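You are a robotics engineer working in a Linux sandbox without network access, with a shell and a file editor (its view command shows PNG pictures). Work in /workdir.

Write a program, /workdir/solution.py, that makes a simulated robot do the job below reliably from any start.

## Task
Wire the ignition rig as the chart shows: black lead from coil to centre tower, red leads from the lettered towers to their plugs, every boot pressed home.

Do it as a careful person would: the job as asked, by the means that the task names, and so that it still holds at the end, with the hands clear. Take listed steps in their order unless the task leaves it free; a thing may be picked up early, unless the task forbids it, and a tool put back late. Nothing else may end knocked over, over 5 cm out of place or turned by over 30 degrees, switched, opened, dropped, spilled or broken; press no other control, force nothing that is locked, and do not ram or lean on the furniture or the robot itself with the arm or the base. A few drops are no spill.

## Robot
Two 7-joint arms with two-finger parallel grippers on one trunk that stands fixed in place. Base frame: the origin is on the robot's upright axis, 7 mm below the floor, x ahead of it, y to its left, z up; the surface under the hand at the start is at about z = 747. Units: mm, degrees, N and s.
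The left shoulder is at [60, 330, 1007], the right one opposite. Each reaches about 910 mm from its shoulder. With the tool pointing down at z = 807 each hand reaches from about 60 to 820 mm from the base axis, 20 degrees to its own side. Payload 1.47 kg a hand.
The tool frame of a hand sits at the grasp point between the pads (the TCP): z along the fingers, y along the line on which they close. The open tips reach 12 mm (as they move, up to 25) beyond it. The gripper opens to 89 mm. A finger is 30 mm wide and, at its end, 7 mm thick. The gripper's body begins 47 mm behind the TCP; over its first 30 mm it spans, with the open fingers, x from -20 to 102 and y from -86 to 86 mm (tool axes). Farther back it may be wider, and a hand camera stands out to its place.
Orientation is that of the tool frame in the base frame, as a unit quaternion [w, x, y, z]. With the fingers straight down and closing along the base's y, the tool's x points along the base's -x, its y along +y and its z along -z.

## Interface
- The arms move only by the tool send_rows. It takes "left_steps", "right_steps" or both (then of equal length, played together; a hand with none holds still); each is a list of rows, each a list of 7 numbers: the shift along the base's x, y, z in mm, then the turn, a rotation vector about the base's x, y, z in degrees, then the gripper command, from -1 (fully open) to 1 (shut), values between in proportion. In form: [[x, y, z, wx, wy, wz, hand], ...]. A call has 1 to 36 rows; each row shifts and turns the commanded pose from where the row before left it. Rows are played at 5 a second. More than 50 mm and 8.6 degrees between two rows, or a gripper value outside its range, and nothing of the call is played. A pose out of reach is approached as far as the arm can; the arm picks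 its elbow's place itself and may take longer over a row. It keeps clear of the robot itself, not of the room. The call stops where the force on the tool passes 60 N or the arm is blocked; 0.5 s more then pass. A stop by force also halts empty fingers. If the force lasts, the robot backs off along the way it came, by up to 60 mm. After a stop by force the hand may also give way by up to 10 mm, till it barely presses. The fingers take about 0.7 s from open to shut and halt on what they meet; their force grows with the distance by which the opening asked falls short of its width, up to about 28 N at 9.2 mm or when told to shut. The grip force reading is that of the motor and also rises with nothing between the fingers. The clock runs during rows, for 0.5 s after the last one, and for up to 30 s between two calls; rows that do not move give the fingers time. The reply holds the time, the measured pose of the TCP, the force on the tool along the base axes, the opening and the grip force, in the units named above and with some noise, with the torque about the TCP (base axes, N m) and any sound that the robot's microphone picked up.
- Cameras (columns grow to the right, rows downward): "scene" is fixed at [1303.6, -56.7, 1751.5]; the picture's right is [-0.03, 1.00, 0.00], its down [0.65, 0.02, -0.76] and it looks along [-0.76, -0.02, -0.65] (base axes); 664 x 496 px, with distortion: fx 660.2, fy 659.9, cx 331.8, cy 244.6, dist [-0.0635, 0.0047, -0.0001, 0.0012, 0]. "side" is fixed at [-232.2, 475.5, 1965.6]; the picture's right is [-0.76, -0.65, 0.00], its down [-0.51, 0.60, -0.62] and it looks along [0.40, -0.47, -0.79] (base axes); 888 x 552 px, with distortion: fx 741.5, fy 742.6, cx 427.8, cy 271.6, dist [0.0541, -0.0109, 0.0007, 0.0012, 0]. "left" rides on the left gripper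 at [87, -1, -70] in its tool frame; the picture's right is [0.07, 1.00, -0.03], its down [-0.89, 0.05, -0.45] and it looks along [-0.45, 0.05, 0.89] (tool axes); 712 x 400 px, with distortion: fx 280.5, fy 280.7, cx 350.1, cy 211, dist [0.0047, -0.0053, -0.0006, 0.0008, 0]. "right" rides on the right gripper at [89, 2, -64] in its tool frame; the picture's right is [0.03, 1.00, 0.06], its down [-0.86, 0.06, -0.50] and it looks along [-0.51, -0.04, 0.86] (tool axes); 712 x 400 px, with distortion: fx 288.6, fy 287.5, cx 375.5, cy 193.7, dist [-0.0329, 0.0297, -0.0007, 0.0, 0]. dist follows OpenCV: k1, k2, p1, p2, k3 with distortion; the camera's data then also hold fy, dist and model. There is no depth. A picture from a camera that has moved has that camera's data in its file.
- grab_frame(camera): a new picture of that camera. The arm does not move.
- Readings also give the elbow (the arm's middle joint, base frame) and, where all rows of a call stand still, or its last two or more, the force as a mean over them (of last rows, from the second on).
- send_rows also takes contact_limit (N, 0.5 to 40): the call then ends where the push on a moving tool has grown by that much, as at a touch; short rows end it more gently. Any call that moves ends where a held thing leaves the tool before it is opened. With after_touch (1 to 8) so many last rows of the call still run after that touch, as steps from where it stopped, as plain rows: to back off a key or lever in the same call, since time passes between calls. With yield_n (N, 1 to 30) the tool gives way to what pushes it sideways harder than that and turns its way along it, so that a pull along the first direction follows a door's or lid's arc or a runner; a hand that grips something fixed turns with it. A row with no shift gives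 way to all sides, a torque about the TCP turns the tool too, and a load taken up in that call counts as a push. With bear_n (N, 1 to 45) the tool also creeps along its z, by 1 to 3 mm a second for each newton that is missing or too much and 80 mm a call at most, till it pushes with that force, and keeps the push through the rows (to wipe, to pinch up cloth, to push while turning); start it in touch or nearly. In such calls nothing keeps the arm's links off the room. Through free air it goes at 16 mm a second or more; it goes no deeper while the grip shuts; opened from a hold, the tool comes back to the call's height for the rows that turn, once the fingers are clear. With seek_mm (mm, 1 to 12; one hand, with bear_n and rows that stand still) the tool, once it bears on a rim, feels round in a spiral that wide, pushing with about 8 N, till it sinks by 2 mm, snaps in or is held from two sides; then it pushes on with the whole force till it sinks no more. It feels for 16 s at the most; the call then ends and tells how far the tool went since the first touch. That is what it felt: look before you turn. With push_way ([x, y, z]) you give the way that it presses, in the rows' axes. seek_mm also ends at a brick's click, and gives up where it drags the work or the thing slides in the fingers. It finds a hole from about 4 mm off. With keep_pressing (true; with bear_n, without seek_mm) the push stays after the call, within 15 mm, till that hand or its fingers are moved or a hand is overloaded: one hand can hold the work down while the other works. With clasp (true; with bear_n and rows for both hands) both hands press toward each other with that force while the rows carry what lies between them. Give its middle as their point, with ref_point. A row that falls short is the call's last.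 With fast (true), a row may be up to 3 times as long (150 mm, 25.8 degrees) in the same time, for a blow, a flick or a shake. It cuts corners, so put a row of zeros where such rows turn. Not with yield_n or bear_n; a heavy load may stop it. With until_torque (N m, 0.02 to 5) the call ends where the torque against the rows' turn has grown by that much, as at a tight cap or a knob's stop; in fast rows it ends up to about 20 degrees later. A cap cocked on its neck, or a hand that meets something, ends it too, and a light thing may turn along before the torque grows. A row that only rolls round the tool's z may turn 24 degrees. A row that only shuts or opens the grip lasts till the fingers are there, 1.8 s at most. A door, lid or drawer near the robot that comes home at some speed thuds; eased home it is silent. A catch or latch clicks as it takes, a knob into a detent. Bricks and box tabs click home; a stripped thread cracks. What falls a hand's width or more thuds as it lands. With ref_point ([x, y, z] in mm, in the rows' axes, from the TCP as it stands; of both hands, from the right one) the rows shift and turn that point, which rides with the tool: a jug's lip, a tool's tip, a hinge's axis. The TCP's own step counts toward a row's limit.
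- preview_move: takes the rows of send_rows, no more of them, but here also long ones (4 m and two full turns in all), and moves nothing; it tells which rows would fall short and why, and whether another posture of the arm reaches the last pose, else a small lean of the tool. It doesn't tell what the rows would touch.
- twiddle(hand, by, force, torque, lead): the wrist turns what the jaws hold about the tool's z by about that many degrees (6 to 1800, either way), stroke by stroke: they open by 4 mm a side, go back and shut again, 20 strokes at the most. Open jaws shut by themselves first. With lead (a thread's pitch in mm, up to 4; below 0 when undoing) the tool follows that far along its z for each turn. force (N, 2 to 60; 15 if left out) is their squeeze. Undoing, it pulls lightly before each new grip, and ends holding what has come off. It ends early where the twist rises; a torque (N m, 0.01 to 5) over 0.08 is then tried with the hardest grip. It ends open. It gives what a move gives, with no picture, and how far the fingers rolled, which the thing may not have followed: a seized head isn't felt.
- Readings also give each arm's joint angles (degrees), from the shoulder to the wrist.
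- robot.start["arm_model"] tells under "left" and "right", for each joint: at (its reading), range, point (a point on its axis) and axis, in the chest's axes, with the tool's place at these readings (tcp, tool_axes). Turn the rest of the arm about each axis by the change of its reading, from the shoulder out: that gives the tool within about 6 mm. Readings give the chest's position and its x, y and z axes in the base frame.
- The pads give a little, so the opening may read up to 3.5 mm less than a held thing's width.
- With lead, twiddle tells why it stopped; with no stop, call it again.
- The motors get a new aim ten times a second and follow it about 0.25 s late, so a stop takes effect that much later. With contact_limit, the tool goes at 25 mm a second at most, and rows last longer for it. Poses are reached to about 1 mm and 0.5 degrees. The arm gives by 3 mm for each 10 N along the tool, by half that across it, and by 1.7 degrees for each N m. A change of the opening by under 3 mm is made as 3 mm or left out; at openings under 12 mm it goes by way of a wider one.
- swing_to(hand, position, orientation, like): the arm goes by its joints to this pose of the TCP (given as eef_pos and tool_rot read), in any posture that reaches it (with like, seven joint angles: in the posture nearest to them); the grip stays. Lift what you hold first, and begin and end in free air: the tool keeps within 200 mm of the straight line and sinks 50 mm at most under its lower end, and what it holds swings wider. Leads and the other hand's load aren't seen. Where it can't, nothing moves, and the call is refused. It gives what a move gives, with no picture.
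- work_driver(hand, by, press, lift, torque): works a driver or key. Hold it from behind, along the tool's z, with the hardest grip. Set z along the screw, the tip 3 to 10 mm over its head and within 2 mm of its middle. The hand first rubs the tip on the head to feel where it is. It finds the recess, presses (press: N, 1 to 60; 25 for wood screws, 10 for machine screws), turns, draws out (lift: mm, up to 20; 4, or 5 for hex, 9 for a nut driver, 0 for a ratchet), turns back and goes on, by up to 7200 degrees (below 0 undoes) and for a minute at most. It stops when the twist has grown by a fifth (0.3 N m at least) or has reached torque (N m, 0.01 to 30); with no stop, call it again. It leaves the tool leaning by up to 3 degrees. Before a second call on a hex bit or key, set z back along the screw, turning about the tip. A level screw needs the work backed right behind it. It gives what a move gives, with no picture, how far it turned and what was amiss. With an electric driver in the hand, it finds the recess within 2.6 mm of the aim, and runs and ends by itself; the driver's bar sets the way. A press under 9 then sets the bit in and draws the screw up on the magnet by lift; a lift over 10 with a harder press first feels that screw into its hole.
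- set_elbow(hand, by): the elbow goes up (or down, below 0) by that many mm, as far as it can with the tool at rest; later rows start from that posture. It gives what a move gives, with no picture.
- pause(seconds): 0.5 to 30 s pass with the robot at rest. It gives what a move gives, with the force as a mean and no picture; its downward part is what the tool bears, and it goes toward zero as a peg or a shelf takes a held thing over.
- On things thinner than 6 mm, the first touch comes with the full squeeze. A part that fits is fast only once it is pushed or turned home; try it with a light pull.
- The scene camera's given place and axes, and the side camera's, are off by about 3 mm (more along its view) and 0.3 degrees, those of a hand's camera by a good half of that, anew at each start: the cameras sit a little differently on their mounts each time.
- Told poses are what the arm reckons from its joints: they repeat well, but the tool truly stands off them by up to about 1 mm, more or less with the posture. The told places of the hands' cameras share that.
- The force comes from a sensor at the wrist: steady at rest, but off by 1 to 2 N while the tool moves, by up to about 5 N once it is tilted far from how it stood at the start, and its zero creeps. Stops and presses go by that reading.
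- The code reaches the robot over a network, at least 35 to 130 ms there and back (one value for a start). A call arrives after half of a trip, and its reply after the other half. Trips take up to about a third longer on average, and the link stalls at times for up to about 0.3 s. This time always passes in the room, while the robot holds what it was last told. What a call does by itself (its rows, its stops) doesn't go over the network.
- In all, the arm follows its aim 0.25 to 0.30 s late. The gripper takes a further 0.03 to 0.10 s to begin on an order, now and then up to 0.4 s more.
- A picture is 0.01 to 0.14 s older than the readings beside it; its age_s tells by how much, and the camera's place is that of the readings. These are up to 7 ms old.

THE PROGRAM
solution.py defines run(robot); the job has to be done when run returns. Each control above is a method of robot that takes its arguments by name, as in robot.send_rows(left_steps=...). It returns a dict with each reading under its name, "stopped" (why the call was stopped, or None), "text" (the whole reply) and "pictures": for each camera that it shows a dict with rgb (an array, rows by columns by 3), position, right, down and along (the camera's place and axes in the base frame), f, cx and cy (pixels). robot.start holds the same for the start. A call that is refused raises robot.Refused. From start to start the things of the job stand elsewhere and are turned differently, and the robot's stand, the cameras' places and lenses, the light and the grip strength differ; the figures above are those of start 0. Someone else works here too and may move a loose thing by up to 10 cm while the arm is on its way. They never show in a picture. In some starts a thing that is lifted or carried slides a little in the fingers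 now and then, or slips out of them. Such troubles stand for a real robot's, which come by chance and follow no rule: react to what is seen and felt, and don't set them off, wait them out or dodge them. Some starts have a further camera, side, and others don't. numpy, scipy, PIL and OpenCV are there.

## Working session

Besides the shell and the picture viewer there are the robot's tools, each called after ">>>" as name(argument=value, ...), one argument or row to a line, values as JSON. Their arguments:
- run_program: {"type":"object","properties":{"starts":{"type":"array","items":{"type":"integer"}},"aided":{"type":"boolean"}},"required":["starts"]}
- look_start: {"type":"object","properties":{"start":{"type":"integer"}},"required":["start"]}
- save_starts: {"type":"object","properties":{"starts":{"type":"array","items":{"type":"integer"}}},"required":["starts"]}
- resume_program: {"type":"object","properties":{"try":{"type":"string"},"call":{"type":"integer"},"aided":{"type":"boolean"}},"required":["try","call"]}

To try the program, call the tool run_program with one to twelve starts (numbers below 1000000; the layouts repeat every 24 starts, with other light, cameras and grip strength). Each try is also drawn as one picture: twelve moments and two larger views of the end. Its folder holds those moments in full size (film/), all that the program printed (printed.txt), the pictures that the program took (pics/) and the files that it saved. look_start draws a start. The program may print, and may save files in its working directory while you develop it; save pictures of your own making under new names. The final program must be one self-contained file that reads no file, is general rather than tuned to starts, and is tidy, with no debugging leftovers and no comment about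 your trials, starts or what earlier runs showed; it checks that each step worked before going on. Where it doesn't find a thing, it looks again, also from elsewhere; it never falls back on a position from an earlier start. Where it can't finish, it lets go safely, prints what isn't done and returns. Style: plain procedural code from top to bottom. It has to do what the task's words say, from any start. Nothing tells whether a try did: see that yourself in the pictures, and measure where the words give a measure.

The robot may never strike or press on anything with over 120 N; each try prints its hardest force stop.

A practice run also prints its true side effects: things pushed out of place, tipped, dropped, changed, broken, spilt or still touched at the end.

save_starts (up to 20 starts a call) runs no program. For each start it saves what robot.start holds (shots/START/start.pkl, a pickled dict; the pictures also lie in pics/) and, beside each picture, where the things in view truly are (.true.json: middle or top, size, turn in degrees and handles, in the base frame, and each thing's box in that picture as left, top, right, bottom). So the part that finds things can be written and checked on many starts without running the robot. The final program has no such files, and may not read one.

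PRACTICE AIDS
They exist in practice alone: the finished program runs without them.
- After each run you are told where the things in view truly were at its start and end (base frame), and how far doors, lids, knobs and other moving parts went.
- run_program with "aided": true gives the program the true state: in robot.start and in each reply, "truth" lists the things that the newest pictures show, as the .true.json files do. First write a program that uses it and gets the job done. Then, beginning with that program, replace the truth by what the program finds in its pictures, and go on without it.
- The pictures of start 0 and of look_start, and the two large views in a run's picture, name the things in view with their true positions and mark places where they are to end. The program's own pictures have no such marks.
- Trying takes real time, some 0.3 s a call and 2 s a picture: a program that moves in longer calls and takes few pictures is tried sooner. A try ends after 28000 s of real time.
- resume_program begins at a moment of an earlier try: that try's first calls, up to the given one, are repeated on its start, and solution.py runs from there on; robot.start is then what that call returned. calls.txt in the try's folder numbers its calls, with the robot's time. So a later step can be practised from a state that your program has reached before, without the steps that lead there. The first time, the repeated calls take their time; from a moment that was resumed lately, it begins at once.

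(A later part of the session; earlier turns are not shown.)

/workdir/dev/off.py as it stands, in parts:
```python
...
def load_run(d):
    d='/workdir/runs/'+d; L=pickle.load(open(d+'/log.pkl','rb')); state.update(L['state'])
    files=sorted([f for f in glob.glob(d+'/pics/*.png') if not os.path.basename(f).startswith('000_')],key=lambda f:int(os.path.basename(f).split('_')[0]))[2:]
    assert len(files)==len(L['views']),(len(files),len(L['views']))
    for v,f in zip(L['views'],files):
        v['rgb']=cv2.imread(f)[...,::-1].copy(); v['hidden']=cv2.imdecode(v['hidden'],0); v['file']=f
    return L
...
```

```bash
cd /workdir/dev && cat parts/60_plan.py parts/70_hands.py parts/80_run.py aided.py debug.py
```

```text
# ---------------------------------------------------------------- choosing grips

def seat_of(terminal):
    """The boot (mouth, axis) as it sits when pressed home on this terminal."""
    axis = rig_direction(0) if terminal.isdigit() else -UP
    return np.array([from_rig(TERMINALS[terminal]) + SEAT_DEPTH * axis, axis])


def boot_balls(boot, stub=0):
    mouth, axis = boot
    return np.r_[rod(mouth - 7 * axis, mouth - 32 * axis, 9.5), rod(mouth - 40 * axis, mouth - (47 + stub) * axis, 5)]


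def obstacles(hand, terminal=None):
    """What this hand must not touch, apart from the boot on this terminal."""
    shoulder = state["chest"] + state["model"][hand]["point"][0]
    return np.vstack([rig_balls(), arm_balls(OTHER[hand]) + (0, 0, 0, 10), rod(shoulder - 270 * UP, shoulder, 95)]
                     + [boot_balls(seat_of(name), 45) for name in state["wired"] if name != terminal])


def holding_pose(boot, sides, lean):
    """Tool poses that hold a boot, coming from these sides, with this angle between fingers and boot."""
    (mouth, axis), cos, sin = boot, np.cos(np.radians(lean)), np.sin(np.radians(lean))
    x, z = axis * sin - sides * cos, axis * cos + sides * sin
    corner = mouth - axis * (30 * sin + 1) + 7 * sides
    return corner + 15 * x - 25 * z, np.stack([x, np.cross(z, x), z], -1)


def holds(hand, boot, lean, opening, solid, loose):
    """The ways to hold a boot at this lean: their sides, joint angles and costs."""
    first = across(-UP if abs(boot[1][2]) < 0.99 else rig_direction(0), boot[1])
    sides = turn(np.arange(0, 360, 7.5)[:, None] * boot[1]) @ first
    positions, axes = holding_pose(boot, sides, lean)
    floor = table_clearance(hand, opening, positions, axes)
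    gap = np.minimum(*[clearance(hand, opening, positions - back * axes[..., 2], axes, solid) for back in (0, 25)])
    soft = clearance(hand, opening, positions, axes, loose)
    costs = (np.maximum(12 - gap, 0) / 6) ** 2 + np.maximum(1 - floor, 0) + np.maximum(4 - soft, 0) / 4
    free = np.flatnonzero((gap > -3) & (floor > -5))
    if not len(free):
        return sides[:0], np.zeros((0, 7)), costs[:0]
    index, joints, strain = postures(hand, positions[free], axes[free])
    links = forward(hand, joints)[2][:, 3:5] if len(index) else np.zeros((0, 2, 3))
    links = np.concatenate([links, links.mean(1, keepdims=True)], 1)
    room = np.minimum(links[..., 2] - state["rig"][2], np.min(norm(links[:, :, None] - solid[:, :3]) - solid[:, 3], -1))
    clear = room.min(1) > 75
    return sides[free[index]][clear], joints[clear], (costs[free[index]] + strain)[clear]


def swept_angle(hand, starts, ends):
    """How far the tool turns on the way from each of these postures to each of those."""
    way = np.linspace(*np.broadcast_arrays(starts[:, None], ends[None]), 7)
    axes = forward(hand, way.reshape(-1, 7))[1].reshape(way.shape[:3] + (9,))
    return np.degrees(np.arccos(np.clip((np.sum(axes[1:] * axes[:-1], -1) - 1) / 2, -1, 1))).sum(0)


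def plan_grip(hands, boot, terminal, loose):
    """The best way to take this boot and set it on the terminal, or None."""
    seat, plans = seat_of(terminal), []
    liked = -UP if terminal.isdigit() else rig_direction(APPROACH[terminal])
    for hand in hands:
        solid = obstacles(hand)
        for lean, awkward in ((85, 0), (70, 1)) if terminal.isdigit() else ((45, 0), (55, 0.5), (68, 2)):
            sides, joints, costs = holds(hand, boot, lean, TAKE_OPENING, solid, loose)
            end_sides, end_joints, end_costs = holds(hand, seat, lean, 22, solid, loose[:0])
            if len(costs) and len(end_costs):
                total = (costs[:, None] + end_costs + (angle(end_sides, liked) / 30) ** 2 + awkward
                         + (swept_angle(hand, joints, end_joints) / 130) ** 2)
                i, j = np.unravel_index(total.argmin(), total.shape)
                plans.append({"cost": total[i, j], "hand": hand, "lean": lean, "side": sides[i], "joints": joints[i],
                              "terminal": terminal, "end side": end_sides[j], "end joints": end_joints[j]})
    return min(plans, key=lambda plan: plan["cost"], default=None)


# ---------------------------------------------------------------- taking and seating boots

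def close_views(hand, boot, like):
    """Two pictures of a boot from close above it."""
    middle, axis = boot[0] - 20 * boot[1], boot[1]
    along = unit(across(-UP, axis) - UP)
    down = across(-axis, along)
    right = np.cross(down, along)
    seat, camera_axes = state["camera"][hand]
    axes = np.column_stack([right, down, along]) @ camera_axes
    travel(hand, middle - 195 * along + 45 * right - axes @ seat, axes, like, free_height())
    set_opening(hand, 89)
    views = [grab(hand)]
    slide(hand, -90 * right, rest=1)
    return views + [grab(hand)]


def take(plan, boot):
    hand = plan["hand"]
    views = close_views(hand, boot, plan["joints"])
    boot = close_boot(views, boot)
    side = across(plan["side"], boot[1])
    position, axes = holding_pose(boot, side, plan["lean"])
    set_opening(hand, TAKE_OPENING)
    travel(hand, position - 40 * side, axes, plan["joints"])
    slide_to(hand, position, axes, pace=6, rest=2)
    set_opening(hand, 0)
    grab(hand)
    slide(hand, -40 * side, pace=10)
    grab(hand)
    if not 13 < reading(hand, "grip_width") < 21:
        raise RuntimeError("the fingers missed the boot")


def seat_boot(plan):
    hand, terminal, side = plan["hand"], plan["terminal"], plan["end side"]
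    axis = seat_of(terminal)[1]
    home, axes = holding_pose(seat_of(terminal), side, plan["lean"])
    hover = home - (SEAT_DEPTH + 12) * axis
    entry = hover - (50 if terminal.isdigit() else 80 if terminal in CAP_LABELS else 0) * side - 12 * axis
    travel(hand, entry, axes, plan["end joints"], entry[2] - state["rig"][2])
    grab(hand)
    slide_to(hand, hover, axes, pace=12, rest=2)
    grab(hand)
    zero = reading(hand, "force")
    state["heard"] = ""
    slide_to(hand, home, axes, pace=2.5, contact_limit=8)
    print("depth", terminal, (tool_pose(hand)[0] - home) @ axis + SEAT_DEPTH, to_rig(tool_pose(hand)[0]) - to_rig(home))
    start, sent, turned = tool_pose(hand), np.zeros(3), np.zeros(3)
    for _ in range(14):
        force = reading(hand, "force") - zero
        print("  push", to_rig(tool_pose(hand)[0]) - to_rig(home), force, turn_vector(tool_pose(hand)[1] @ axes.T), reading(hand, "moment") * 10, state["heard"])
        if "snap" in state["heard"] or -force @ axis > 46:
            break
        shift, rotation = 3 * axis + 0.2 * (force - axis * (force @ axis)), turn_vector(axes @ tool_pose(hand)[1].T)
        slide(hand, shift, rotation, rest=2)
        sent, turned = sent + shift, turned + rotation
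    slide(hand, tool_pose(hand)[0] - start[0] - sent, turn_vector(axes @ start[1].T) - turned, pace=5, rest=2)
    print("  relaxed", to_rig(tool_pose(hand)[0]) - to_rig(home), reading(hand, "force") - zero, turn_vector(tool_pose(hand)[1] @ axes.T))
    grab(hand)
    state["wired"][terminal] = plan
    set_opening(hand, reading(hand, "grip_width") + 7)
    slide(hand, -20 * side - 10 * axes[:, 2], pace=8)
    slide(hand, -30 * side - 70 * axes[:, 2], pace=15)
    grab(hand)
    print("  heard", state["heard"])


# ---------------------------------------------------------------- the job

def begin(robot):
    start = robot.start
    state.update(robot=robot, reading=start, model=start["arm_model"], chest=np.array(start["chest position"]),
                 heard="", wired={}, camera={}, grip=dict.fromkeys(HANDS, -1), mount=dict.fromkeys(HANDS, np.zeros(6)),
                 rig=np.array([650, 0, 741, 0], float))
    for hand in HANDS:
        picture = robot.grab_frame(camera=hand)["pictures"][hand]
        position, axes = tool_pose(hand)
        state["camera"][hand] = ((picture["position"] - position) @ axes,
                                 np.array([picture[key] for key in ("right", "down", "along")]) @ axes)


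def locate_rig():
    table = state["rig"][2]
    park("right")
    views = look("left", np.array([640, 40, table + 390]), np.array([580, 20, table]))
    park("left")
    for y in (-300, -80):
        views += look("right", np.array([630, y, table + 390]), np.array([570, 0.7 * y, table]))
    state["rig"], score = search_rig(views)
    for hand in ("right", "left"):
        for eye, target, yaw in (((-20, -200, 300), (10, -170, 70), -40), ((-150, -60, 290), (0, -60, 80), 0),
                                 ((0, 10, 300), (0, -30, 90), 40), ((-10, -20, 300), (0, -40, 90), -45)):
            views += look(hand, from_rig(eye), from_rig(target), state["rig"][3] + yaw)
        park(hand)
    state["rig"], state["mount"], count = fit_rig(views, state["rig"])
    print("rig", state["rig"], score, count, state["mount"])


def run(robot):
    begin(robot)
    locate_rig()
    aided_job()

def truth_leads(views):
    leads = []
    for view in views:
        things = view["truth"]
        for t in things:
            if "corners" in t and "lead" in t["name"]:
                ends = np.unique(np.array(t["corners"]), axis=0)
                for b in things:
                    if "boot" in b["name"] and b["name"][:3] == t["name"][:3]:
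                        c = np.array(b["centre"]); d = norm(ends - c)
                        if abs(d.min() - b["size"][2] * 0.455) < 3:
                            a = unit(c - ends[d.argmin()])
                            leads.append((t["name"][:3], np.array([c + a * b["size"][2] / 2, a]), np.array(t["corners"])))
    out = []
    for l in leads[::-1]:
        if all(norm(l[1][0] - o[1][0]) > 6 for o in out):
            out.append(l)
    return out
def close_boot(views, boot):
    return min([l[1] for l in truth_leads(views)] or [boot], key=lambda b: norm(b[0] - boot[0]))
def survey(hand):
    park(OTHER[hand])
    views = []
    for eye, target in (((-60, 170, 400), (-140, 150, 0)), ((-270, 150, 400), (-230, 130, 0)),
                        ((-270, -180, 400), (-230, -170, 0)), ((-60, -200, 400), (-140, -190, 0)))[::-SIDE[hand]]:
        views += look(hand, from_rig(eye), from_rig(target), state["rig"][3])
    return truth_leads(views)
def loose_of(leads, boot):
    return np.vstack([boot_balls(l[1], 40) for l in leads if l[1] is not boot])
def show(plan):
    print("plan", *(np.round(v, 1) if not isinstance(v, str) else v for v in (plan or {}).values()))
def aided_job():
    leads = survey("left")
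    boot = max([l[1] for l in leads if l[0] == "bla"], key=lambda b: b[0][1])
    first = plan_grip(["left"], boot, "coil", loose_of(leads, boot)); show(first)
    take(first, boot)
    frame = turn(state["rig"][3] * UP)
    for place, axis in (((-190, 250, 290), (0, 1, -0.3)), ((-200, 140, 145), (0, 0.5, -0.87))):
        shown = np.array([from_rig(place), frame @ unit(axis)])
        travel("left", *holding_pose(shown, across(-UP, shown[1]), first["lean"]), reading("left", "joint angles"))
    views = []
    for eye in ((-260, -190, 340), (-110, -190, 340)):
        views += look("right", from_rig(eye), from_rig((-190, -80, 60)), state["rig"][3] - 70)
    boot = min([l[1] for l in truth_leads(views) if l[0] == "bla"], key=lambda b: b[0][1])
    print("dangling", to_rig(boot[0]), boot[1])
    second = plan_grip(["right"], boot, "centre", np.zeros((0, 4))); show(second)
    take(second, boot)
    travel("right", *holding_pose([from_rig((-120, -20, 150)), -UP], second["end side"], second["lean"]), second["end joints"])
    seat_boot(first)
    park("left")
    seat_boot(second)
    for plug in "1234":
        leads = survey("right")
        free = [l for l in leads if l[0] == "red" and l[1][1][1] < -0.3 and min(norm(l[2] - seat_of(p)[0] + 43 * seat_of(p)[1]).min() for p in "1234") > 15]
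        boot = max(free, key=lambda l: to_rig(l[2])[:, 0].mean())[1]
        plan = plan_grip(["right"], boot, plug, loose_of(leads, boot)); show(plan)
        take(plan, boot)
        seat_boot(plan)
    for tower, plug in ("C4", "B3", "D2", "A1"):
        leads = survey("left")
        free = [l for l in leads if l[0] == "red" and min(norm(l[1][0] - seat_of(p)[0]) for p in state["wired"]) > 20]
        boot = min(free, key=lambda l: norm(l[2] - seat_of(plug)[0] + 43 * seat_of(plug)[1]).min())[1]
        plan = plan_grip(HANDS, boot, tower, loose_of(leads, boot)); show(plan)
        park(OTHER[plan["hand"]])
        take(plan, boot)
        seat_boot(plan)
    survey("left")
    park("left")

# ---------------------------------------------------------------- development only
import pickle, traceback, time
np.set_printoptions(precision=1, suppress=True, linewidth=220)
LOG = {"views": [], "calls": [], "notes": []}
def log(control, arguments, reply):
    hand = arguments.get("hand") or ("left" if "left_steps" in arguments else "right")
    rows = arguments.get(hand + "_steps")
    what = np.sum(rows, 0)[:6] if rows else np.array(arguments.get("like", []))
    LOG["calls"].append(f"{len(LOG['calls']) + len(LOG['views']) + 3} t={reply['clock']} {control} {hand} {what} "
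                        f"{ {k: v for k, v in arguments.items() if k in ('contact_limit', 'bear_n', 'seek_mm')} } -> {reply[hand + '_eef_pos']} F{reply[hand + '_force']} "
                        f"w{reply[hand + '_grip_width']} q{np.array(reply[hand + '_joint angles']).astype(int)} {reply['stopped'] or ''} {reply.get('heard', '')}")
    if reply.get("heard") not in (None, "snap") or (reply["stopped"] and "contact_limit" not in arguments):
        print("   !!", LOG["calls"][-1])
def log_view(view, reply):
    view["index"] = len(LOG["views"])
    view["call"] = len(LOG["calls"]) + len(LOG["views"]) + 3
    view["truth"] = reply.get("truth")
    view["tool"] = tool_pose(view["hand"])
    view["width"] = reading(view["hand"], "grip_width")
    view["where"] = "/".join(f.name for f in traceback.extract_stack()[-5:-2])
    view["wired"] = list(state["wired"])
    LOG["views"].append({**view, "rgb": None, "hidden": cv2.imencode(".png", view["hidden"])[1]})
def note(kind, *data):
    LOG["notes"].append((kind, len(LOG["views"]), *data))
plain_run = run
def run(robot):
    try:
        plain_run(robot)
    except Exception:
        print(traceback.format_exc())
    print("END clock", state["reading"]["clock"], "cpu", round(time.process_time()), "wired", list(state["wired"]))
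    LOG["state"] = {k: v for k, v in state.items() if k in ("rig", "mount", "model", "chest", "camera", "wired", "size", "offset")}
    pickle.dump(LOG, open("log.pkl", "wb"))
    open("moves.txt", "w").write("\n".join(LOG["calls"]))
    print(" " * 3000)
```

```bash
cd /workdir/dev && cat off.py show.py ed.py pr.sh t8.py t6.py; ls /workdir /workdir/tries 2>/dev/null
```

```text
import glob,pickle,sys,time,os
sys.path.insert(0,'/workdir/dev')
for f in sorted(glob.glob('/workdir/dev/parts/*.py')): exec(compile(open(f).read(),f,'exec'))
from mont import mont
np.set_printoptions(precision=1,suppress=True,linewidth=200)
def oldview(h,c,r):
    v={k:c[k] for k in('rgb','f','fy','cx','cy','dist')}
    v.update(hand=h,told=(c['position'],np.array([c['right'],c['down'],c['along']])),hidden=np.zeros(c['rgb'].shape[:2],np.uint8))
    return remounted(v,np.zeros(6))
def load_run(d):
    d='/workdir/runs/'+d; L=pickle.load(open(d+'/log.pkl','rb')); state.update(L['state'])
    files=sorted([f for f in glob.glob(d+'/pics/*.png') if not os.path.basename(f).startswith('000_')],key=lambda f:int(os.path.basename(f).split('_')[0]))[2:]
    assert len(files)==len(L['views']),(len(files),len(L['views']))
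    for v,f in zip(L['views'],files):
        v['rgb']=cv2.imread(f)[...,::-1].copy(); v['hidden']=cv2.imdecode(v['hidden'],0); v['file']=f
    return L
def bgr(v): return v['rgb'][...,::-1].copy()
def note(*a): pass
from off import *
# show.py run cols scale call call ...
L=load_run(sys.argv[1]); calls=list(map(int,sys.argv[4:]))
vs=[v for v in L['views'] if v['call'] in calls]
mont([bgr(v) for v in vs],int(sys.argv[2]),'../v/a.png',float(sys.argv[3]),[v['call'] for v in vs])
import glob
def path(k): return (glob.glob(f'/workdir/dev/parts/{k}_*.py') or ['/workdir/dev/'+str(k)])[0]
def sub(k,a,b):
    f=path(k); s=open(f).read(); assert a in s,(f,a); open(f,'w').write(s.replace(a,b))
def between(k,a,b,new):
    f=path(k); s=open(f).read(); i=s.index(a); j=s.index(b,i) if b else len(s); open(f,'w').write(s[:i]+new+s[j:])
#!/bin/bash
# pr.sh runprefix [grep -v pattern]
for d in /workdir/runs/$1*; do echo "== ${d##*/}"; grep -v '^ *$' $d/printed.txt | grep -v '\^\^\|robot_link\|self._answer\|raise Refused\|plain_run\|^    [a-z]\|^       ' | grep -v "${2:-zzzz}" | sed 's/array//g; s/np.float64//g; s/File "solution.py", //' | cut -c1-220; done
from off import *
exec(open('aided.py').read().split('def close_boot')[0])
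def sets():
    for f in sorted(glob.glob('../runs/007_*/survey.pkl')):
        st,out=pickle.load(open(f,'rb')); views=[]
        state.update(model=st['arm_model'],chest=np.array(st['chest position']),camera={},mount=dict.fromkeys(HANDS,np.zeros(6)),rig=np.array([600,0,741,0.]),wired={})
        for h in HANDS:
            state['reading']=st; p,R=tool_pose(h); c=st['pictures'][h]; state['camera'][h]=((c['position']-p)@R,np.array([c['right'],c['down'],c['along']])@R)
        for h,c,r,t in out:
            v=oldview(h,c,r); state['reading']=r; v['hidden']=hidden_by_robot(v); v['truth']=t; views.append(v)
        cf=f+'.rig'
        if not os.path.exists(cf):
            rig,sc=search_rig([views[i] for i in(1,4,5)]); pickle.dump(fit_rig(views,rig),open(cf,'wb'))
        state['rig'],state['mount'],_=pickle.load(open(cf,'rb'))
        yield f[8:-11],[remounted(v,state['mount'][v['hand']]) for v in [views[i] for i in(0,2,4,5,6)]]
def report(views,colour):
    T=[l[1] for l in truth_leads(views) if l[0]==colour[:3]]
    t=time.time(); B,S=find_boots(views,colour,(-480,-540,0),(80,480,130),20 if colour=='red' else 8); o=[]
    for b,s in zip(B,S):
        e=[norm(b[0]-x[0]) for x in T]; i=np.argmin(e)
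        if e[i]<9 and angle(b[1],T[i][1])<40: o.append(f'{s:.2f}({e[i]:.0f},{angle(b[1],T[i][1]):.0f})')
        elif s>0.35: o.append(f'X{s:.2f}')
    print('  ',colour,len(T),*o[:len(T)+4],f'{time.time()-t:.1f}s'); return B,S
if __name__=='__main__':
  for name,views in sets():
    state['boot length']=46.5; views=[shaded(v) for v in views]; print(name)
    report(views,'black'); B,S=report(views,'red'); B=B[:9]
    t=time.time(); C=np.array([trace_cable(views,b,B)[0] for b in B]); print('   trace',*[f'{i}>{c.argmin()}:{np.sort(c)[0]:.0f}/{np.sort(c)[1]:.0f}' for i,c in enumerate(C)],f'{time.time()-t:.1f}s')
from off import *
exec(open('aided.py').read().split('def close_boot')[0])
for d in sys.argv[1:]:
    L=load_run(d); print(d)
    for v in L['views']:
        if not ('take' in v['where'] or 'seat' in v['where']): continue
        p,R=v['tool']; ls=truth_leads([v])
        bs=[t for t in v['truth'] if 'boot' in t['name']]
        if not bs: continue
        b=min(bs,key=lambda t:norm(t['centre']-p))
        l=min(ls,key=lambda l:norm(l[1][0]-p)) if ls else None
        a=l[1][1]@R if l else np.zeros(3)
        print(v['call'],v['hand'],v['where'][-10:],v['width'],b['size'],'centre',(b['centre']-p)@R,'tilt',b['tilt'],'lean',np.degrees(np.arctan2(a[0],a[2])).round())
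/workdir:
__pycache__
dev
pics
runs
shots
solution.py
start0
v
```

```bash
cd /workdir && ls runs runs/010_start15 && cd dev && ./pr.sh 010 'push' | head -150
```

```text
runs:
003_start2
004_start2
005_start2
006_start2
007_start0
007_start1
007_start13
007_start15
007_start16
007_start18
007_start21
007_start4
007_start6
008_start15
008_start2
008_start4
008_start6
009_start15
009_start2
009_start4
009_start6
010_start15
010_start2
010_start4
010_start6

runs/010_start15:
calls.txt
film
film.png
log.pkl
moves.txt
pics
printed.txt
solution.py
== 010_start15
rig [545.5  98.6 739.8  -1. ] 0.6076578 90 {'left': ([ 0.1,  2.7,  1.1, -0.1,  0.1,  0. ]), 'right': ([ 1.7,  3.4,  1.3, -0.1, -0.2,  0.1])}
plan 1.4 left 45 [-0.1 -0.1 -1. ] [ 30.4  26.7  -0.  119.8 -24.8  72.1 149.1] coil [ 0.5 -0.9  0. ] [ -1.5   3.2  -0.1 136.8  72.   41.3  59.7]
dangling [-211.9  -89.9   44. ] [ 0.1 -0.5 -0.8]
plan 1.1 right 45 [ 0.1  0.8 -0.5] [ 51.6   1.3   0.5 149.6   4.5  13.8 140.1] centre [0.5 0.9 0. ] [ 43.2  20.4   0.2 115.2  87.4  11.   81.3]
depth coil 8.589949871254362 [ 0.  -1.2  5.4]
  relaxed [-0.2 -1.1  2.4] [ 1.4 -2.5 -2.3] [-0.1  0.2 -0.2]
  heard snap
depth centre 7.989949871254339 [1.1 0.7 6. ]
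  relaxed [1.1 0.9 1.8] [ 3.5  1.6 -0.3] [-0.2 -0.  -0.4]
  heard snap
plan 1.9 right 85 [ 0.  0. -1.] [ 32.4   7.7   0.4 145.3  -7.3  30.6 139.4] 1 [ 0.  0. -1.] [ 34.3  23.8   0.4 114.1  -4.9  38.1  39.3]
depth 1 9.954204331856133 [-4.   0.3 -1.7]
  relaxed [-0.1 -0.2 -2. ] [ 0.   0.7 -2.4] [ 0.3 -0.6  0.3]
  heard snap
plan 2.1 right 85 [-0.1  0.  -1. ] [ 12.   -4.2   0.1 159.5  -6.   33.2 107.2] 2 [ 0.  0. -1.] [ 29.2  19.1   0.3 121.4  -4.6  35.2  34.1]
depth 2 9.47010601863057 [-4.5  0.1 -0.1]
  relaxed [-0.2  0.1 -0.3] [ 0.   0.6 -2.2] [ 0.  -0.4 -0.1]
  heard snap
plan 2.3 right 85 [-0.1  0.  -1. ] [ 27.3  -8.3   0.2 163.8  -1.7  33.4 118.7] 3 [ 0.  0. -1.] [ 23.6  15.2   0.2 127.4  -4.   32.9  28. ]
depth 3 9.587584035112265 [-4.4 -0.2 -0.6]
  relaxed [ 0.5  0.1 -0.1] [ 6.3  2.  -5. ] [ 0.1 -0.  -0.3]
  heard snap
plan 4.8 right 70 [-0.1  0.1 -1. ] [ 16.7 -16.7  -1.5 170.9 -12.9  46.1 144.7] 4 [ 0.  0. -1.] [ 15.5   7.5   0.2 143.8 -30.9  11.   46. ]
depth 4 11.224714650089842 [-2.8 -0.3  0.1]
  relaxed [ 1.1 -0.4 -0.1] [-0.4 -0.1 -0.3] [-0.1 -0.3  0.2]
  heard snap
plan 4.1 left 45 [-0.1 -0.  -1. ] [ 63.1  16.7  -9.  138.  -15.2  68.9 156.8] C [0.5 0.9 0. ] [ 44.5  32.3   0.1  94.3 -45.9  73.3 -54.6]
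depth C 8.589949871254362 [0.2 0.6 5.4]
  relaxed [-0.1  0.7 -0.1] [ 2.9 -0.1 -4.9] [-0.  -0.  -0.1]
  heard snap
plan 8.8 right 68 [ 0.  0. -1.] [ 63.   36.8   5.4 107.8  16.3  15.5 -35.6] B [ 0.9 -0.5  0. ] [ 61.8  52.9   0.2  72.5 -70.4  79.8 -55.8]
depth B 9.578601277691973 [ 0.6 -0.3  4.4]
  relaxed [ 0.6 -0.4 -0.8] [-1.7 -1.5  7.3] [-0.1 -0.1  0.2]
  heard snap
plan 2.7 right 45 [ 0.  0. -1.] [ 56.7  45.6   6.6 111.1 -15.8 -21.1   2.4] D [ 0.9 -0.4  0. ] [ 56.   27.8   0.2 102.8 -57.   56.2 -64. ]
depth D 8.689949871254385 [ 2.2 -0.5  5.3]
  relaxed [ 2.3 -0.3  0.2] [3.3 0.9 5.3] [-0.  -0.2 -0. ]
  heard snap
plan 2.1 left 45 [ 0.  0. -1.] [  9.   10.7   0.1 148.5 -90.8  40.5 149.9] A [ 0.6 -0.8  0. ] [ 19.6  -0.2   0.  141.8  93.2  23.2  61.2]
depth A 8.489949871254339 [ 0.7 -1.3  5.5]
  relaxed [ 0.8 -1.4  1. ] [ 3.3 -3.6 -0.2] [ 0.1  0.2 -0. ]
  heard snap
END clock 646.7 cpu 18 wired ['coil', 'centre', '1', '2', '3', '4', 'C', 'B', 'D', 'A']
== 010_start2
rig [620.7  18.1 734.   -4. ] 0.5768425 103 {'left': ([ 2.3,  2.6, -0.2,  0. ,  0. ,  0.3]), 'right': ([ 0.1,  1.2,  1.2, -0. , -0.3,  0.1])}
plan 1.4 left 45 [ 0.  0. -1.] [ 34.2  39.   -0.1 101.9 -36.   73.7 148.3] coil [ 0.4 -0.9  0. ] [  8.1  18.6  -0.  118.1  71.4  38.2  66.9]
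dangling [-162.6 -100.5   74.6] [-0.2 -0.6 -0.8]
plan 1.0 right 45 [ 0.3  0.7 -0.6] [ 33.8   6.1   0.3 134.   -0.9  32.4 144.4] centre [0.7 0.7 0. ] [ 34.   23.    0.2 112.4  87.5  10.1  82.2]
depth coil 8.11588399187724 [-0.2 -0.5  5.9]
   !! 114 t=145.9 send_rows left [-1.   0.2 -3.   0.2  0.4  0.1] {} -> [619.6, 161.6, 875.8] F[0.7, -0.5, 1.0] w16.5 q[  6  18   1 118  72  37  66] stopped in row 3 (left hand): the force on the tool passed its limit at 
   !! 115 t=148.3 send_rows left [ 3.3 -0.4 14.6 -1.  -1.  -0.3] {} -> [623.0, 161.2, 890.3] F[0.1, 0.0, 1.0] w16.5 q[  6  17   1 117  71  39  66]  pop
  relaxed [ 3.  -0.5 14. ] [-0.5  0.   0.5] [-1.1 -1.  -0.3]
  heard snappop
depth centre 7.915883991877308 [0.7 0.4 6.1]
  relaxed [0.5 1.  0.7] [ 2.8  3.6 -3.2] [-0.3  0.2 -0.6]
  heard snap
plan 1.5 right 85 [ 0.  0. -1.] [ -8.    7.8   0.  148.9 -12.2  21.3  73.1] 1 [ 0.  0. -1.] [ 23.7  27.9   0.3 108.8  -4.   39.   30.9]
depth 1 8.182735724924488 [-5.8  0.2 -1.8]
  relaxed [ 0.1 -0.1 -1.6] [ 3.1  1.7 -5.5] [0.1 0.1 0.2]
  heard snap
plan 1.7 right 85 [ 0.  0. -1.] [ -7.4   0.    0.1 158.6 -13.7  21.5  98.3] 2 [ 0.  0. -1.] [ 18.5  24.2   0.2 114.8  -3.4  36.4  25.3]
depth 2 8.795857337661403 [-5.2  0.2 -0.6]
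  relaxed [ 0.  -0.3 -1.1] [ 0.2  0.4 -2.5] [ 0.3 -0.5  0.1]
  heard snap
plan 4.3 right 85 [-0.1  0.  -1. ] [  6.6  -4.    0.1 161.1  -6.4  31.3 107.5] 3 [ 0.  0. -1.] [ 12.9  21.3   0.2 119.5  -2.7  34.5  19.2]
depth 3 9.09583740098427 [-4.9  0.4 -0.8]
  relaxed [ 0.6 -0.  -1. ] [-0.2  2.4 -2.6] [0.3 0.1 0.3]
  heard snap
plan 4.1 right 85 [ 0.  0. -1.] [59.8 39.9  0.9 95.5 -7.9 44.7 94. ] 4 [ 0.  0. -1.] [  6.9  19.2   0.2 122.7  -1.8  33.2  12.5]
   !! 299 t=364.3 send_rows right [0. 0. 0. 0. 0. 0.] {} -> [369.8, 194.3, 776.8] F[-0.3, -1.4, 1.7] w0.0 q[60 38  0 95 -6 44 93] stopped in row 1 (right hand): the held thing left the tool; the commanded pose is now the
Traceback (most recent call last):
RuntimeError: the fingers missed the boot
END clock 365.8 cpu 12 wired ['coil', 'centre', '1', '2', '3']
== 010_start4
rig [699.   22.6 748.8  -6.8] 0.64361054 90 {'left': ([ 0.8,  3.3, -0.7,  0.3,  0.1, -0. ]), 'right': ([-1.1,  1.8,  1.1,  0.3,  0.2,  0. ])}
plan 1.3 left 45 [ 0.  0. -1.] [ 19.6  36.   -0.2 105.6 -52.6  61.2 135.6] coil [ 0.4 -0.9  0. ] [ 5.  31.7 -0.1 96.4 60.6 45.7 75.9]
dangling [-96.7 -48.6  38. ] [ 0.1 -0.4 -0.9]
plan 0.8 right 45 [ 0.3  0.9 -0.4] [ 30.4  26.5   0.6 116.5  21.8  13.7 114.2] centre [0.7 0.7 0. ] [ 29.8  32.    0.3  99.1  65.5  11.9 103.7]
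depth coil 6.548876776639531 [-0.8 -0.7  7.5]
  relaxed [-0.8 -0.6  1.3] [-2.2 -0.2 -2.5] [0.  0.4 0.1]
  heard snap
depth centre 6.9488767766395085 [0.1 0.2 7.1]
  relaxed [0.1 0.2 2.3] [0.  0.7 0.9] [-0.3  0.4 -0. ]
  heard snap
plan 1.6 right 85 [ 0.  0. -1.] [ 12.6  21.2   0.1 123.7  -8.5  36.1 104.6] 1 [ 0.  0. -1.] [21.8 38.6  0.2 88.3 -3.4 48.8 30.9]
depth 1 8.442875453010988 [-5.6 -0.3 -1.2]
  relaxed [-0.3 -0.7 -1.5] [ 0.4  0.9 -4.9] [ 0.4 -0.4  0.3]
  heard snap
plan 1.8 right 85 [ 0.  0. -1.] [ -1.9   3.6   0.1 149.4 -10.5  28.1 107.8] 2 [ 0.  0. -1.] [17.2 34.   0.2 96.  -3.  45.5 26.2]
depth 2 7.311984664404586 [-6.7 -0.6 -1. ]
  relaxed [-0.7 -0.3 -1. ] [-1.8 -1.7 -4. ] [0.1 0.1 0.3]
  heard snap
plan 1.9 right 85 [ 0.  0. -1.] [ 19.4   8.    0.2 142.8  -7.4  32.5 134.4] 3 [ 0.  0. -1.] [ 12.2  30.4   0.2 101.9  -2.5  43.   21. ]
depth 3 8.341717843857896 [-5.7 -0.4 -0.5]
  relaxed [-1.6 -0.5 -0.7] [-1.2 -1.4 -1.7] [ 0.2 -0.4 -0.2]
  heard snap
plan 2.1 right 85 [-0.1  0.  -1. ] [ -6.   -8.7  -0.2 162.4 -10.5  33.7  92.6] 4 [ 0.  0. -1.] [  7.   27.8   0.1 106.2  -1.9  41.1  15.3]
depth 4 9.55814501235925 [-4.4 -0.2 -1.1]
  relaxed [ 0.1 -0.5 -0.9] [ 1.1  0.3 -5.7] [ 0.1 -0.5  0.2]
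  heard snap
plan 5.6 right 45 [ 0.  0. -1.] [  48.6   29.5    0.2  117.7   97.9   28.  -130.8] C [0.6 0.8 0. ] [23.5 35.   0.2 94.5 65.9 22.3 93.9]
depth C 8.048876776639531 [0.1 0.7 6. ]
  relaxed [ 0.   0.6 -0.3] [-2.1  0.4  7.1] [ 0.2 -0.1 -0.1]
  heard snap
plan 6.2 left 45 [ 0.  0. -1.] [ 37.6  21.9   0.1 128.4 -50.4  60.1 147.3] B [ 0.8 -0.6  0. ] [ 16.4  32.8  11.2 101.6  58.8   4.  109.2]
depth B -2.4511232233604687 [ 0.4 -0.1 16.5]
  relaxed [ 3.3  0.1 -4. ] [-0.2  0.2  0.2] [0.3 0.5 0.2]
   !! 428 t=551.7 send_rows left [-63.6  47.7  49.5   0.    0.    0. ] {} -> [627.9, 121.0, 940.5] F[-0.4, 0.2, -0.3] w25.9 q[ 22  10   0 122  71   9  99]  thud
  heard thud
plan 4.0 right 45 [-0. -0. -1.] [ 46.8  49.5   9.9  87.9  67.3  11.  -89.9] D [ 0.9 -0.4  0. ] [ 38.6  34.4   0.2  92.8 -60.3  45.3 -77.7]
Traceback (most recent call last):
RuntimeError: the fingers missed the boot
END clock 595.0 cpu 16 wired ['coil', 'centre', '1', '2', '3', '4', 'C', 'B']
== 010_start6
rig [588.9  32.3 731.6   5.8] 0.64812595 110 {'left': ([ 2. ,  2.7,  0.8, -0. , -0. ,  0.3]), 'right': ([ 1.5, -0.8,  2.5,  0.1, -0. , -0.1])}
plan 7.1 left 45 [ 0.1 -0.  -1. ] [ 44.7  32.4  -4.1 115.3 -47.4  61.  154.4] coil [ 0.5 -0.9  0. ] [  8.3   9.7  -0.  130.5  77.2  35.6  62.1]
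dangling [-177.7 -108.9   71.9] [ 0.1 -0.6 -0.8]
plan 1.0 right 45 [ 0.3  0.8 -0.6] [ 33.3  -3.3   0.4 151.1  -5.6  15.7 136.4] centre [0.5 0.9 0. ] [ 33.4  20.3   0.2 116.   85.5  17.2  76.6]
depth coil 2.145293745069125 [-0.3 -0.6 11.9]
  relaxed [-0.8  1.  -8.8] [ 1.6  0.2 -1.9] [0.3 0.1 0.5]
  heard snap
depth centre 6.045293745069216 [0.3 0.2 8. ]
  relaxed [-0.2  0.6  0.6] [-0.1  0.7  0.6] [-0.5  0.6 -0.4]
  heard snap
plan 6.4 right 85 [ 0.1  0.1 -1. ] [ 13.   19.8   0.2 133.4 -11.6  18.9  91.4] 1 [ 0.  0. -1.] [ 24.7  27.1   0.3 110.7  -3.   37.6  21.5]
depth 1 0.5417180993385458 [-13.5   0.2   0.2]
  relaxed [-1.2  0.3  2. ] [-0.7  0.5  0. ] [0.2 0.1 0. ]
  heard snap
plan 1.7 right 85 [ 0.  0. -1.] [  1.8  15.6   0.1 137.  -10.9  27.2  93. ] 2 [ 0.  0. -1.] [ 19.2  24.6   0.3 114.7  -2.2  35.9  15.4]
depth 2 9.205883811084822 [-4.8  0.3 -0.7]
  relaxed [-0.4  0.2 -0.8] [ 0.   0.5 -2.8] [ 0.2 -0.6  0.3]
  heard snap
plan 1.7 right 85 [ 0.  0. -1.] [-12.3  11.9  -0.  143.1 -11.7  23.6  79.4] 3 [ 0.  0. -1.] [ 13.4  23.    0.2 117.2  -1.3  34.8   8.9]
depth 3 5.590950895751554 [-8.4  0.1 -0.4]
  relaxed [-0.2  0.3  0.5] [ 0.2  0.4 -2.4] [-0.  -0.1  0. ]
  heard snap
plan 1.8 right 85 [ 0.  0. -1.] [ 15.    1.6   0.2 156.6 -12.2  23.6 116.4] 4 [ 0.  0. -1.] [  7.5  22.3   0.2 118.4  -0.4  34.3   2.2]
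depth 4 9.548945421420457 [-4.5  0.4 -1.1]
  relaxed [ 0.1  0.1 -1.2] [-1.   2.3 -2.2] [ 0.5 -0.3 -0.1]
  heard snap
plan 4.0 left 45 [ 0.  0. -1.] [ 81.5  32.8 -24.9 117.2  -3.4  74.7 158.5] C [0.4 0.9 0. ] [ 46.2  55.7   0.   56.1 -41.   89.1 -59.3]
```

View /workdir/start0/pics/000_scene.png

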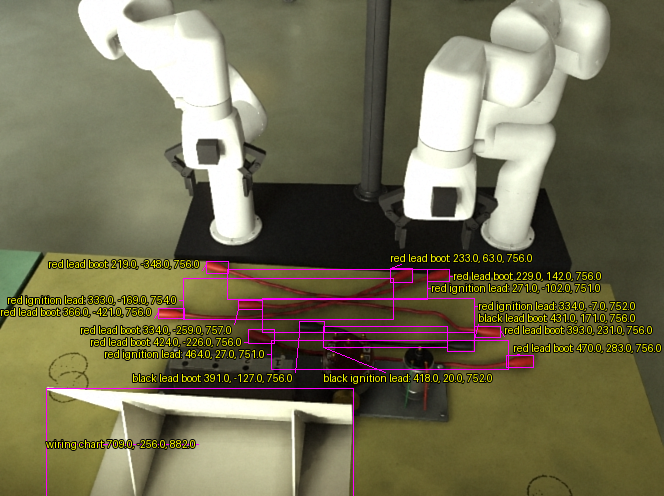

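View /workdir/start0/pics/000_left.png

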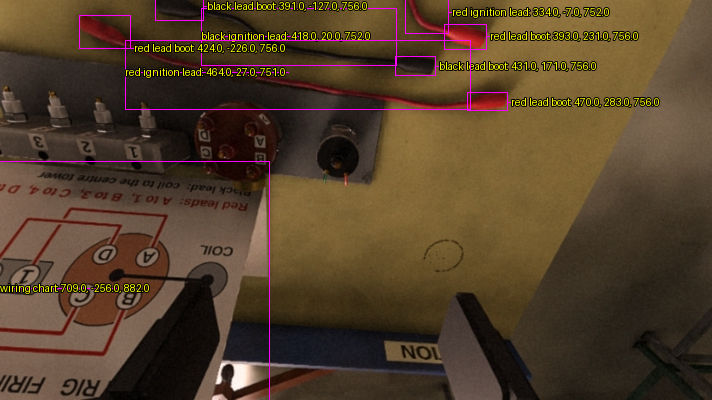

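View /workdir/runs/010_start15/film.png

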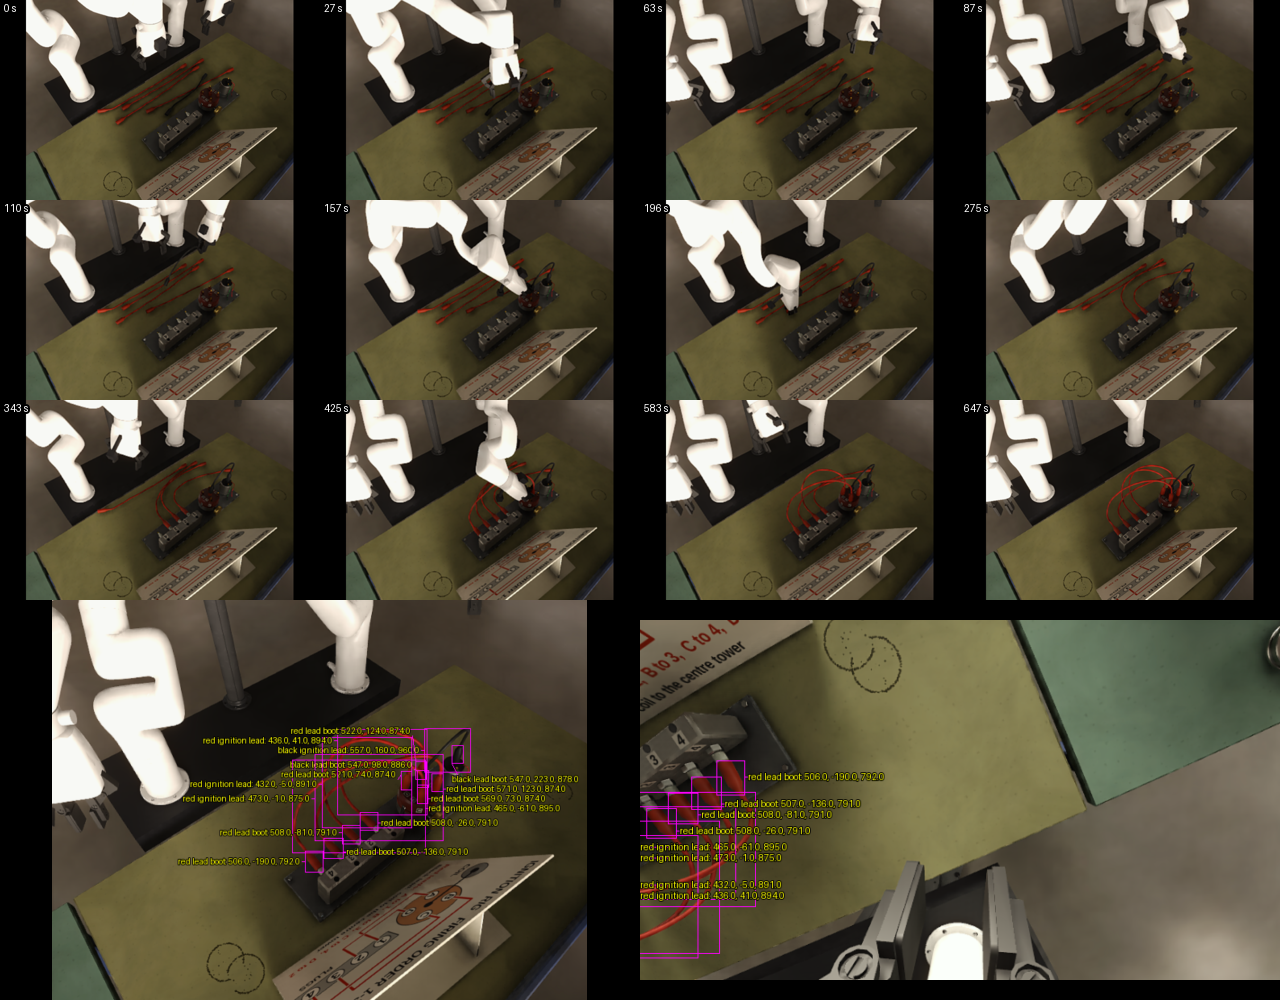

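```bash
cd /workdir/dev && cat > t9.py <<'E'
from off import *
L=load_run('010_start15')
for v in L['views']: print(v['call'],v['hand'][0],v['where'].split('/')[-2:],len(v['wired']),end=' | ')
E
python3 t9.py; cat mont.py
```

```text
9 l ['locate_rig', 'look'] 0 | 15 r ['locate_rig', 'look'] 0 | 17 r ['locate_rig', 'look'] 0 | 20 r ['locate_rig', 'look'] 0 | 22 r ['locate_rig', 'look'] 0 | 25 r ['locate_rig', 'look'] 0 | 28 r ['locate_rig', 'look'] 0 | 35 l ['locate_rig', 'look'] 0 | 38 l ['locate_rig', 'look'] 0 | 41 l ['locate_rig', 'look'] 0 | 45 l ['locate_rig', 'look'] 0 | 52 l ['survey', 'look'] 0 | 54 l ['survey', 'look'] 0 | 57 l ['survey', 'look'] 0 | 60 l ['survey', 'look'] 0 | 66 l ['take', 'close_views'] 0 | 68 l ['take', 'close_views'] 0 | 73 l ['aided_job', 'take'] 0 | 75 l ['aided_job', 'take'] 0 | 82 r ['aided_job', 'look'] 0 | 84 r ['aided_job', 'look'] 0 | 88 r ['take', 'close_views'] 0 | 90 r ['take', 'close_views'] 0 | 95 r ['aided_job', 'take'] 0 | 97 r ['aided_job', 'take'] 0 | 101 l ['aided_job', 'seat_boot'] 0 | 103 l ['aided_job', 'seat_boot'] 0 | 109 l ['aided_job', 'seat_boot'] 0 | 113 l ['aided_job', 'seat_boot'] 1 | 118 r ['aided_job', 'seat_boot'] 1 | 120 r ['aided_job', 'seat_boot'] 1 | 127 r ['aided_job', 'seat_boot'] 1 | 131 r ['aided_job', 'seat_boot'] 2 | 136 r ['survey', 'look'] 2 | 139 r ['survey', 'look'] 2 | 142 r ['survey', 'look'] 2 | 144 r ['survey', 'look'] 2 | 149 r ['take', 'close_views'] 2 | 151 r ['take', 'close_views'] 2 | 156 r ['aided_job', 'take'] 2 | 158 r ['aided_job', 'take'] 2 | 162 r ['aided_job', 'seat_boot'] 2 | 164 r ['aided_job', 'seat_boot'] 2 | 170 r ['aided_job', 'seat_boot'] 2 | 174 r ['aided_job', 'seat_boot'] 3 | 179 r ['survey', 'look'] 3 | 182 r ['survey', 'look'] 3 | 185 r ['survey', 'look'] 3 | 187 r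 ['survey', 'look'] 3 | 192 r ['take', 'close_views'] 3 | 194 r ['take', 'close_views'] 3 | 199 r ['aided_job', 'take'] 3 | 201 r ['aided_job', 'take'] 3 | 205 r ['aided_job', 'seat_boot'] 3 | 207 r ['aided_job', 'seat_boot'] 3 | 214 r ['aided_job', 'seat_boot'] 3 | 218 r ['aided_job', 'seat_boot'] 4 | 223 r ['survey', 'look'] 4 | 226 r ['survey', 'look'] 4 | 229 r ['survey', 'look'] 4 | 231 r ['survey', 'look'] 4 | 236 r ['take', 'close_views'] 4 | 238 r ['take', 'close_views'] 4 | 243 r ['aided_job', 'take'] 4 | 245 r ['aided_job', 'take'] 4 | 249 r ['aided_job', 'seat_boot'] 4 | 251 r ['aided_job', 'seat_boot'] 4 | 259 r ['aided_job', 'seat_boot'] 4 | 263 r ['aided_job', 'seat_boot'] 5 | 268 r ['survey', 'look'] 5 | 271 r ['survey', 'look'] 5 | 274 r ['survey', 'look'] 5 | 276 r ['survey', 'look'] 5 | 281 r ['take', 'close_views'] 5 | 283 r ['take', 'close_views'] 5 | 288 r ['aided_job', 'take'] 5 | 290 r ['aided_job', 'take'] 5 | 294 r ['aided_job', 'seat_boot'] 5 | 296 r ['aided_job', 'seat_boot'] 5 | 302 r ['aided_job', 'seat_boot'] 5 | 306 r ['aided_job', 'seat_boot'] 6 | 314 l ['survey', 'look'] 6 | 316 l ['survey', 'look'] 6 | 319 l ['survey', 'look'] 6 | 322 l ['survey', 'look'] 6 | 328 l ['take', 'close_views'] 6 | 330 l ['take', 'close_views'] 6 | 335 l ['aided_job', 'take'] 6 | 337 l ['aided_job', 'take'] 6 | 343 l ['aided_job', 'seat_boot'] 6 | 345 l ['aided_job', 'seat_boot'] 6 | 354 l ['aided_job', 'seat_boot'] 6 | 358 l ['aided_job', 'seat_boot'] 7 | 364 l ['survey', 'look'] 7 | 366 l ['survey', 'look'] 7 | 369 l ['survey', 'look'] 7 | 372 l ['survey', 'look'] 7 | 381 r ['take', 'close_views'] 7 | 383 r ['take', 'close_views'] 7 | 388 r ['aided_job', 'take'] 7 | 390 r ['aided_job', 'take'] 7 | 394 r ['aided_job', 'seat_boot'] 7 | 396 r ['aided_job', 'seat_boot']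 7 | 402 r ['aided_job', 'seat_boot'] 7 | 406 r ['aided_job', 'seat_boot'] 8 | 415 l ['survey', 'look'] 8 | 417 l ['survey', 'look'] 8 | 420 l ['survey', 'look'] 8 | 423 l ['survey', 'look'] 8 | 432 r ['take', 'close_views'] 8 | 434 r ['take', 'close_views'] 8 | 439 r ['aided_job', 'take'] 8 | 441 r ['aided_job', 'take'] 8 | 445 r ['aided_job', 'seat_boot'] 8 | 447 r ['aided_job', 'seat_boot'] 8 | 453 r ['aided_job', 'seat_boot'] 8 | 457 r ['aided_job', 'seat_boot'] 9 | 465 l ['survey', 'look'] 9 | 467 l ['survey', 'look'] 9 | 470 l ['survey', 'look'] 9 | 473 l ['survey', 'look'] 9 | 478 l ['take', 'close_views'] 9 | 480 l ['take', 'close_views'] 9 | 485 l ['aided_job', 'take'] 9 | 487 l ['aided_job', 'take'] 9 | 492 l ['aided_job', 'seat_boot'] 9 | 494 l ['aided_job', 'seat_boot'] 9 | 501 l ['aided_job', 'seat_boot'] 9 | 505 l ['aided_job', 'seat_boot'] 10 | 510 l ['survey', 'look'] 10 | 512 l ['survey', 'look'] 10 | 515 l ['survey', 'look'] 10 | 518 l ['survey', 'look'] 10 | import cv2, numpy as np, sys
def mont(ims, cols, out, scale=1.0, labels=None):
    ims=[cv2.imread(i) if isinstance(i,str) else i for i in ims]
    ims=[cv2.resize(i,None,fx=scale,fy=scale,interpolation=cv2.INTER_AREA if scale<1 else cv2.INTER_CUBIC) for i in ims]
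    ims=[cv2.cvtColor(i,cv2.COLOR_GRAY2BGR) if i.ndim==2 else i for i in ims]
    h=max(i.shape[0] for i in ims); w=max(i.shape[1] for i in ims)
    rows=(len(ims)+cols-1)//cols
    M=np.zeros((rows*h,cols*w,3),np.uint8)
    for k,i in enumerate(ims):
        r,c=divmod(k,cols); M[r*h:r*h+i.shape[0],c*w:c*w+i.shape[1]]=i
        if labels: cv2.putText(M,str(labels[k]),(c*w+4,r*h+16),0,0.5,(0,255,255),1)
    cv2.imwrite(out,M)
if __name__=='__main__':
    out,cols,scale=sys.argv[1],int(sys.argv[2]),float(sys.argv[3])
    mont(sys.argv[4:],cols,out,scale,[a[-28:] for a in sys.argv[4:]])
```

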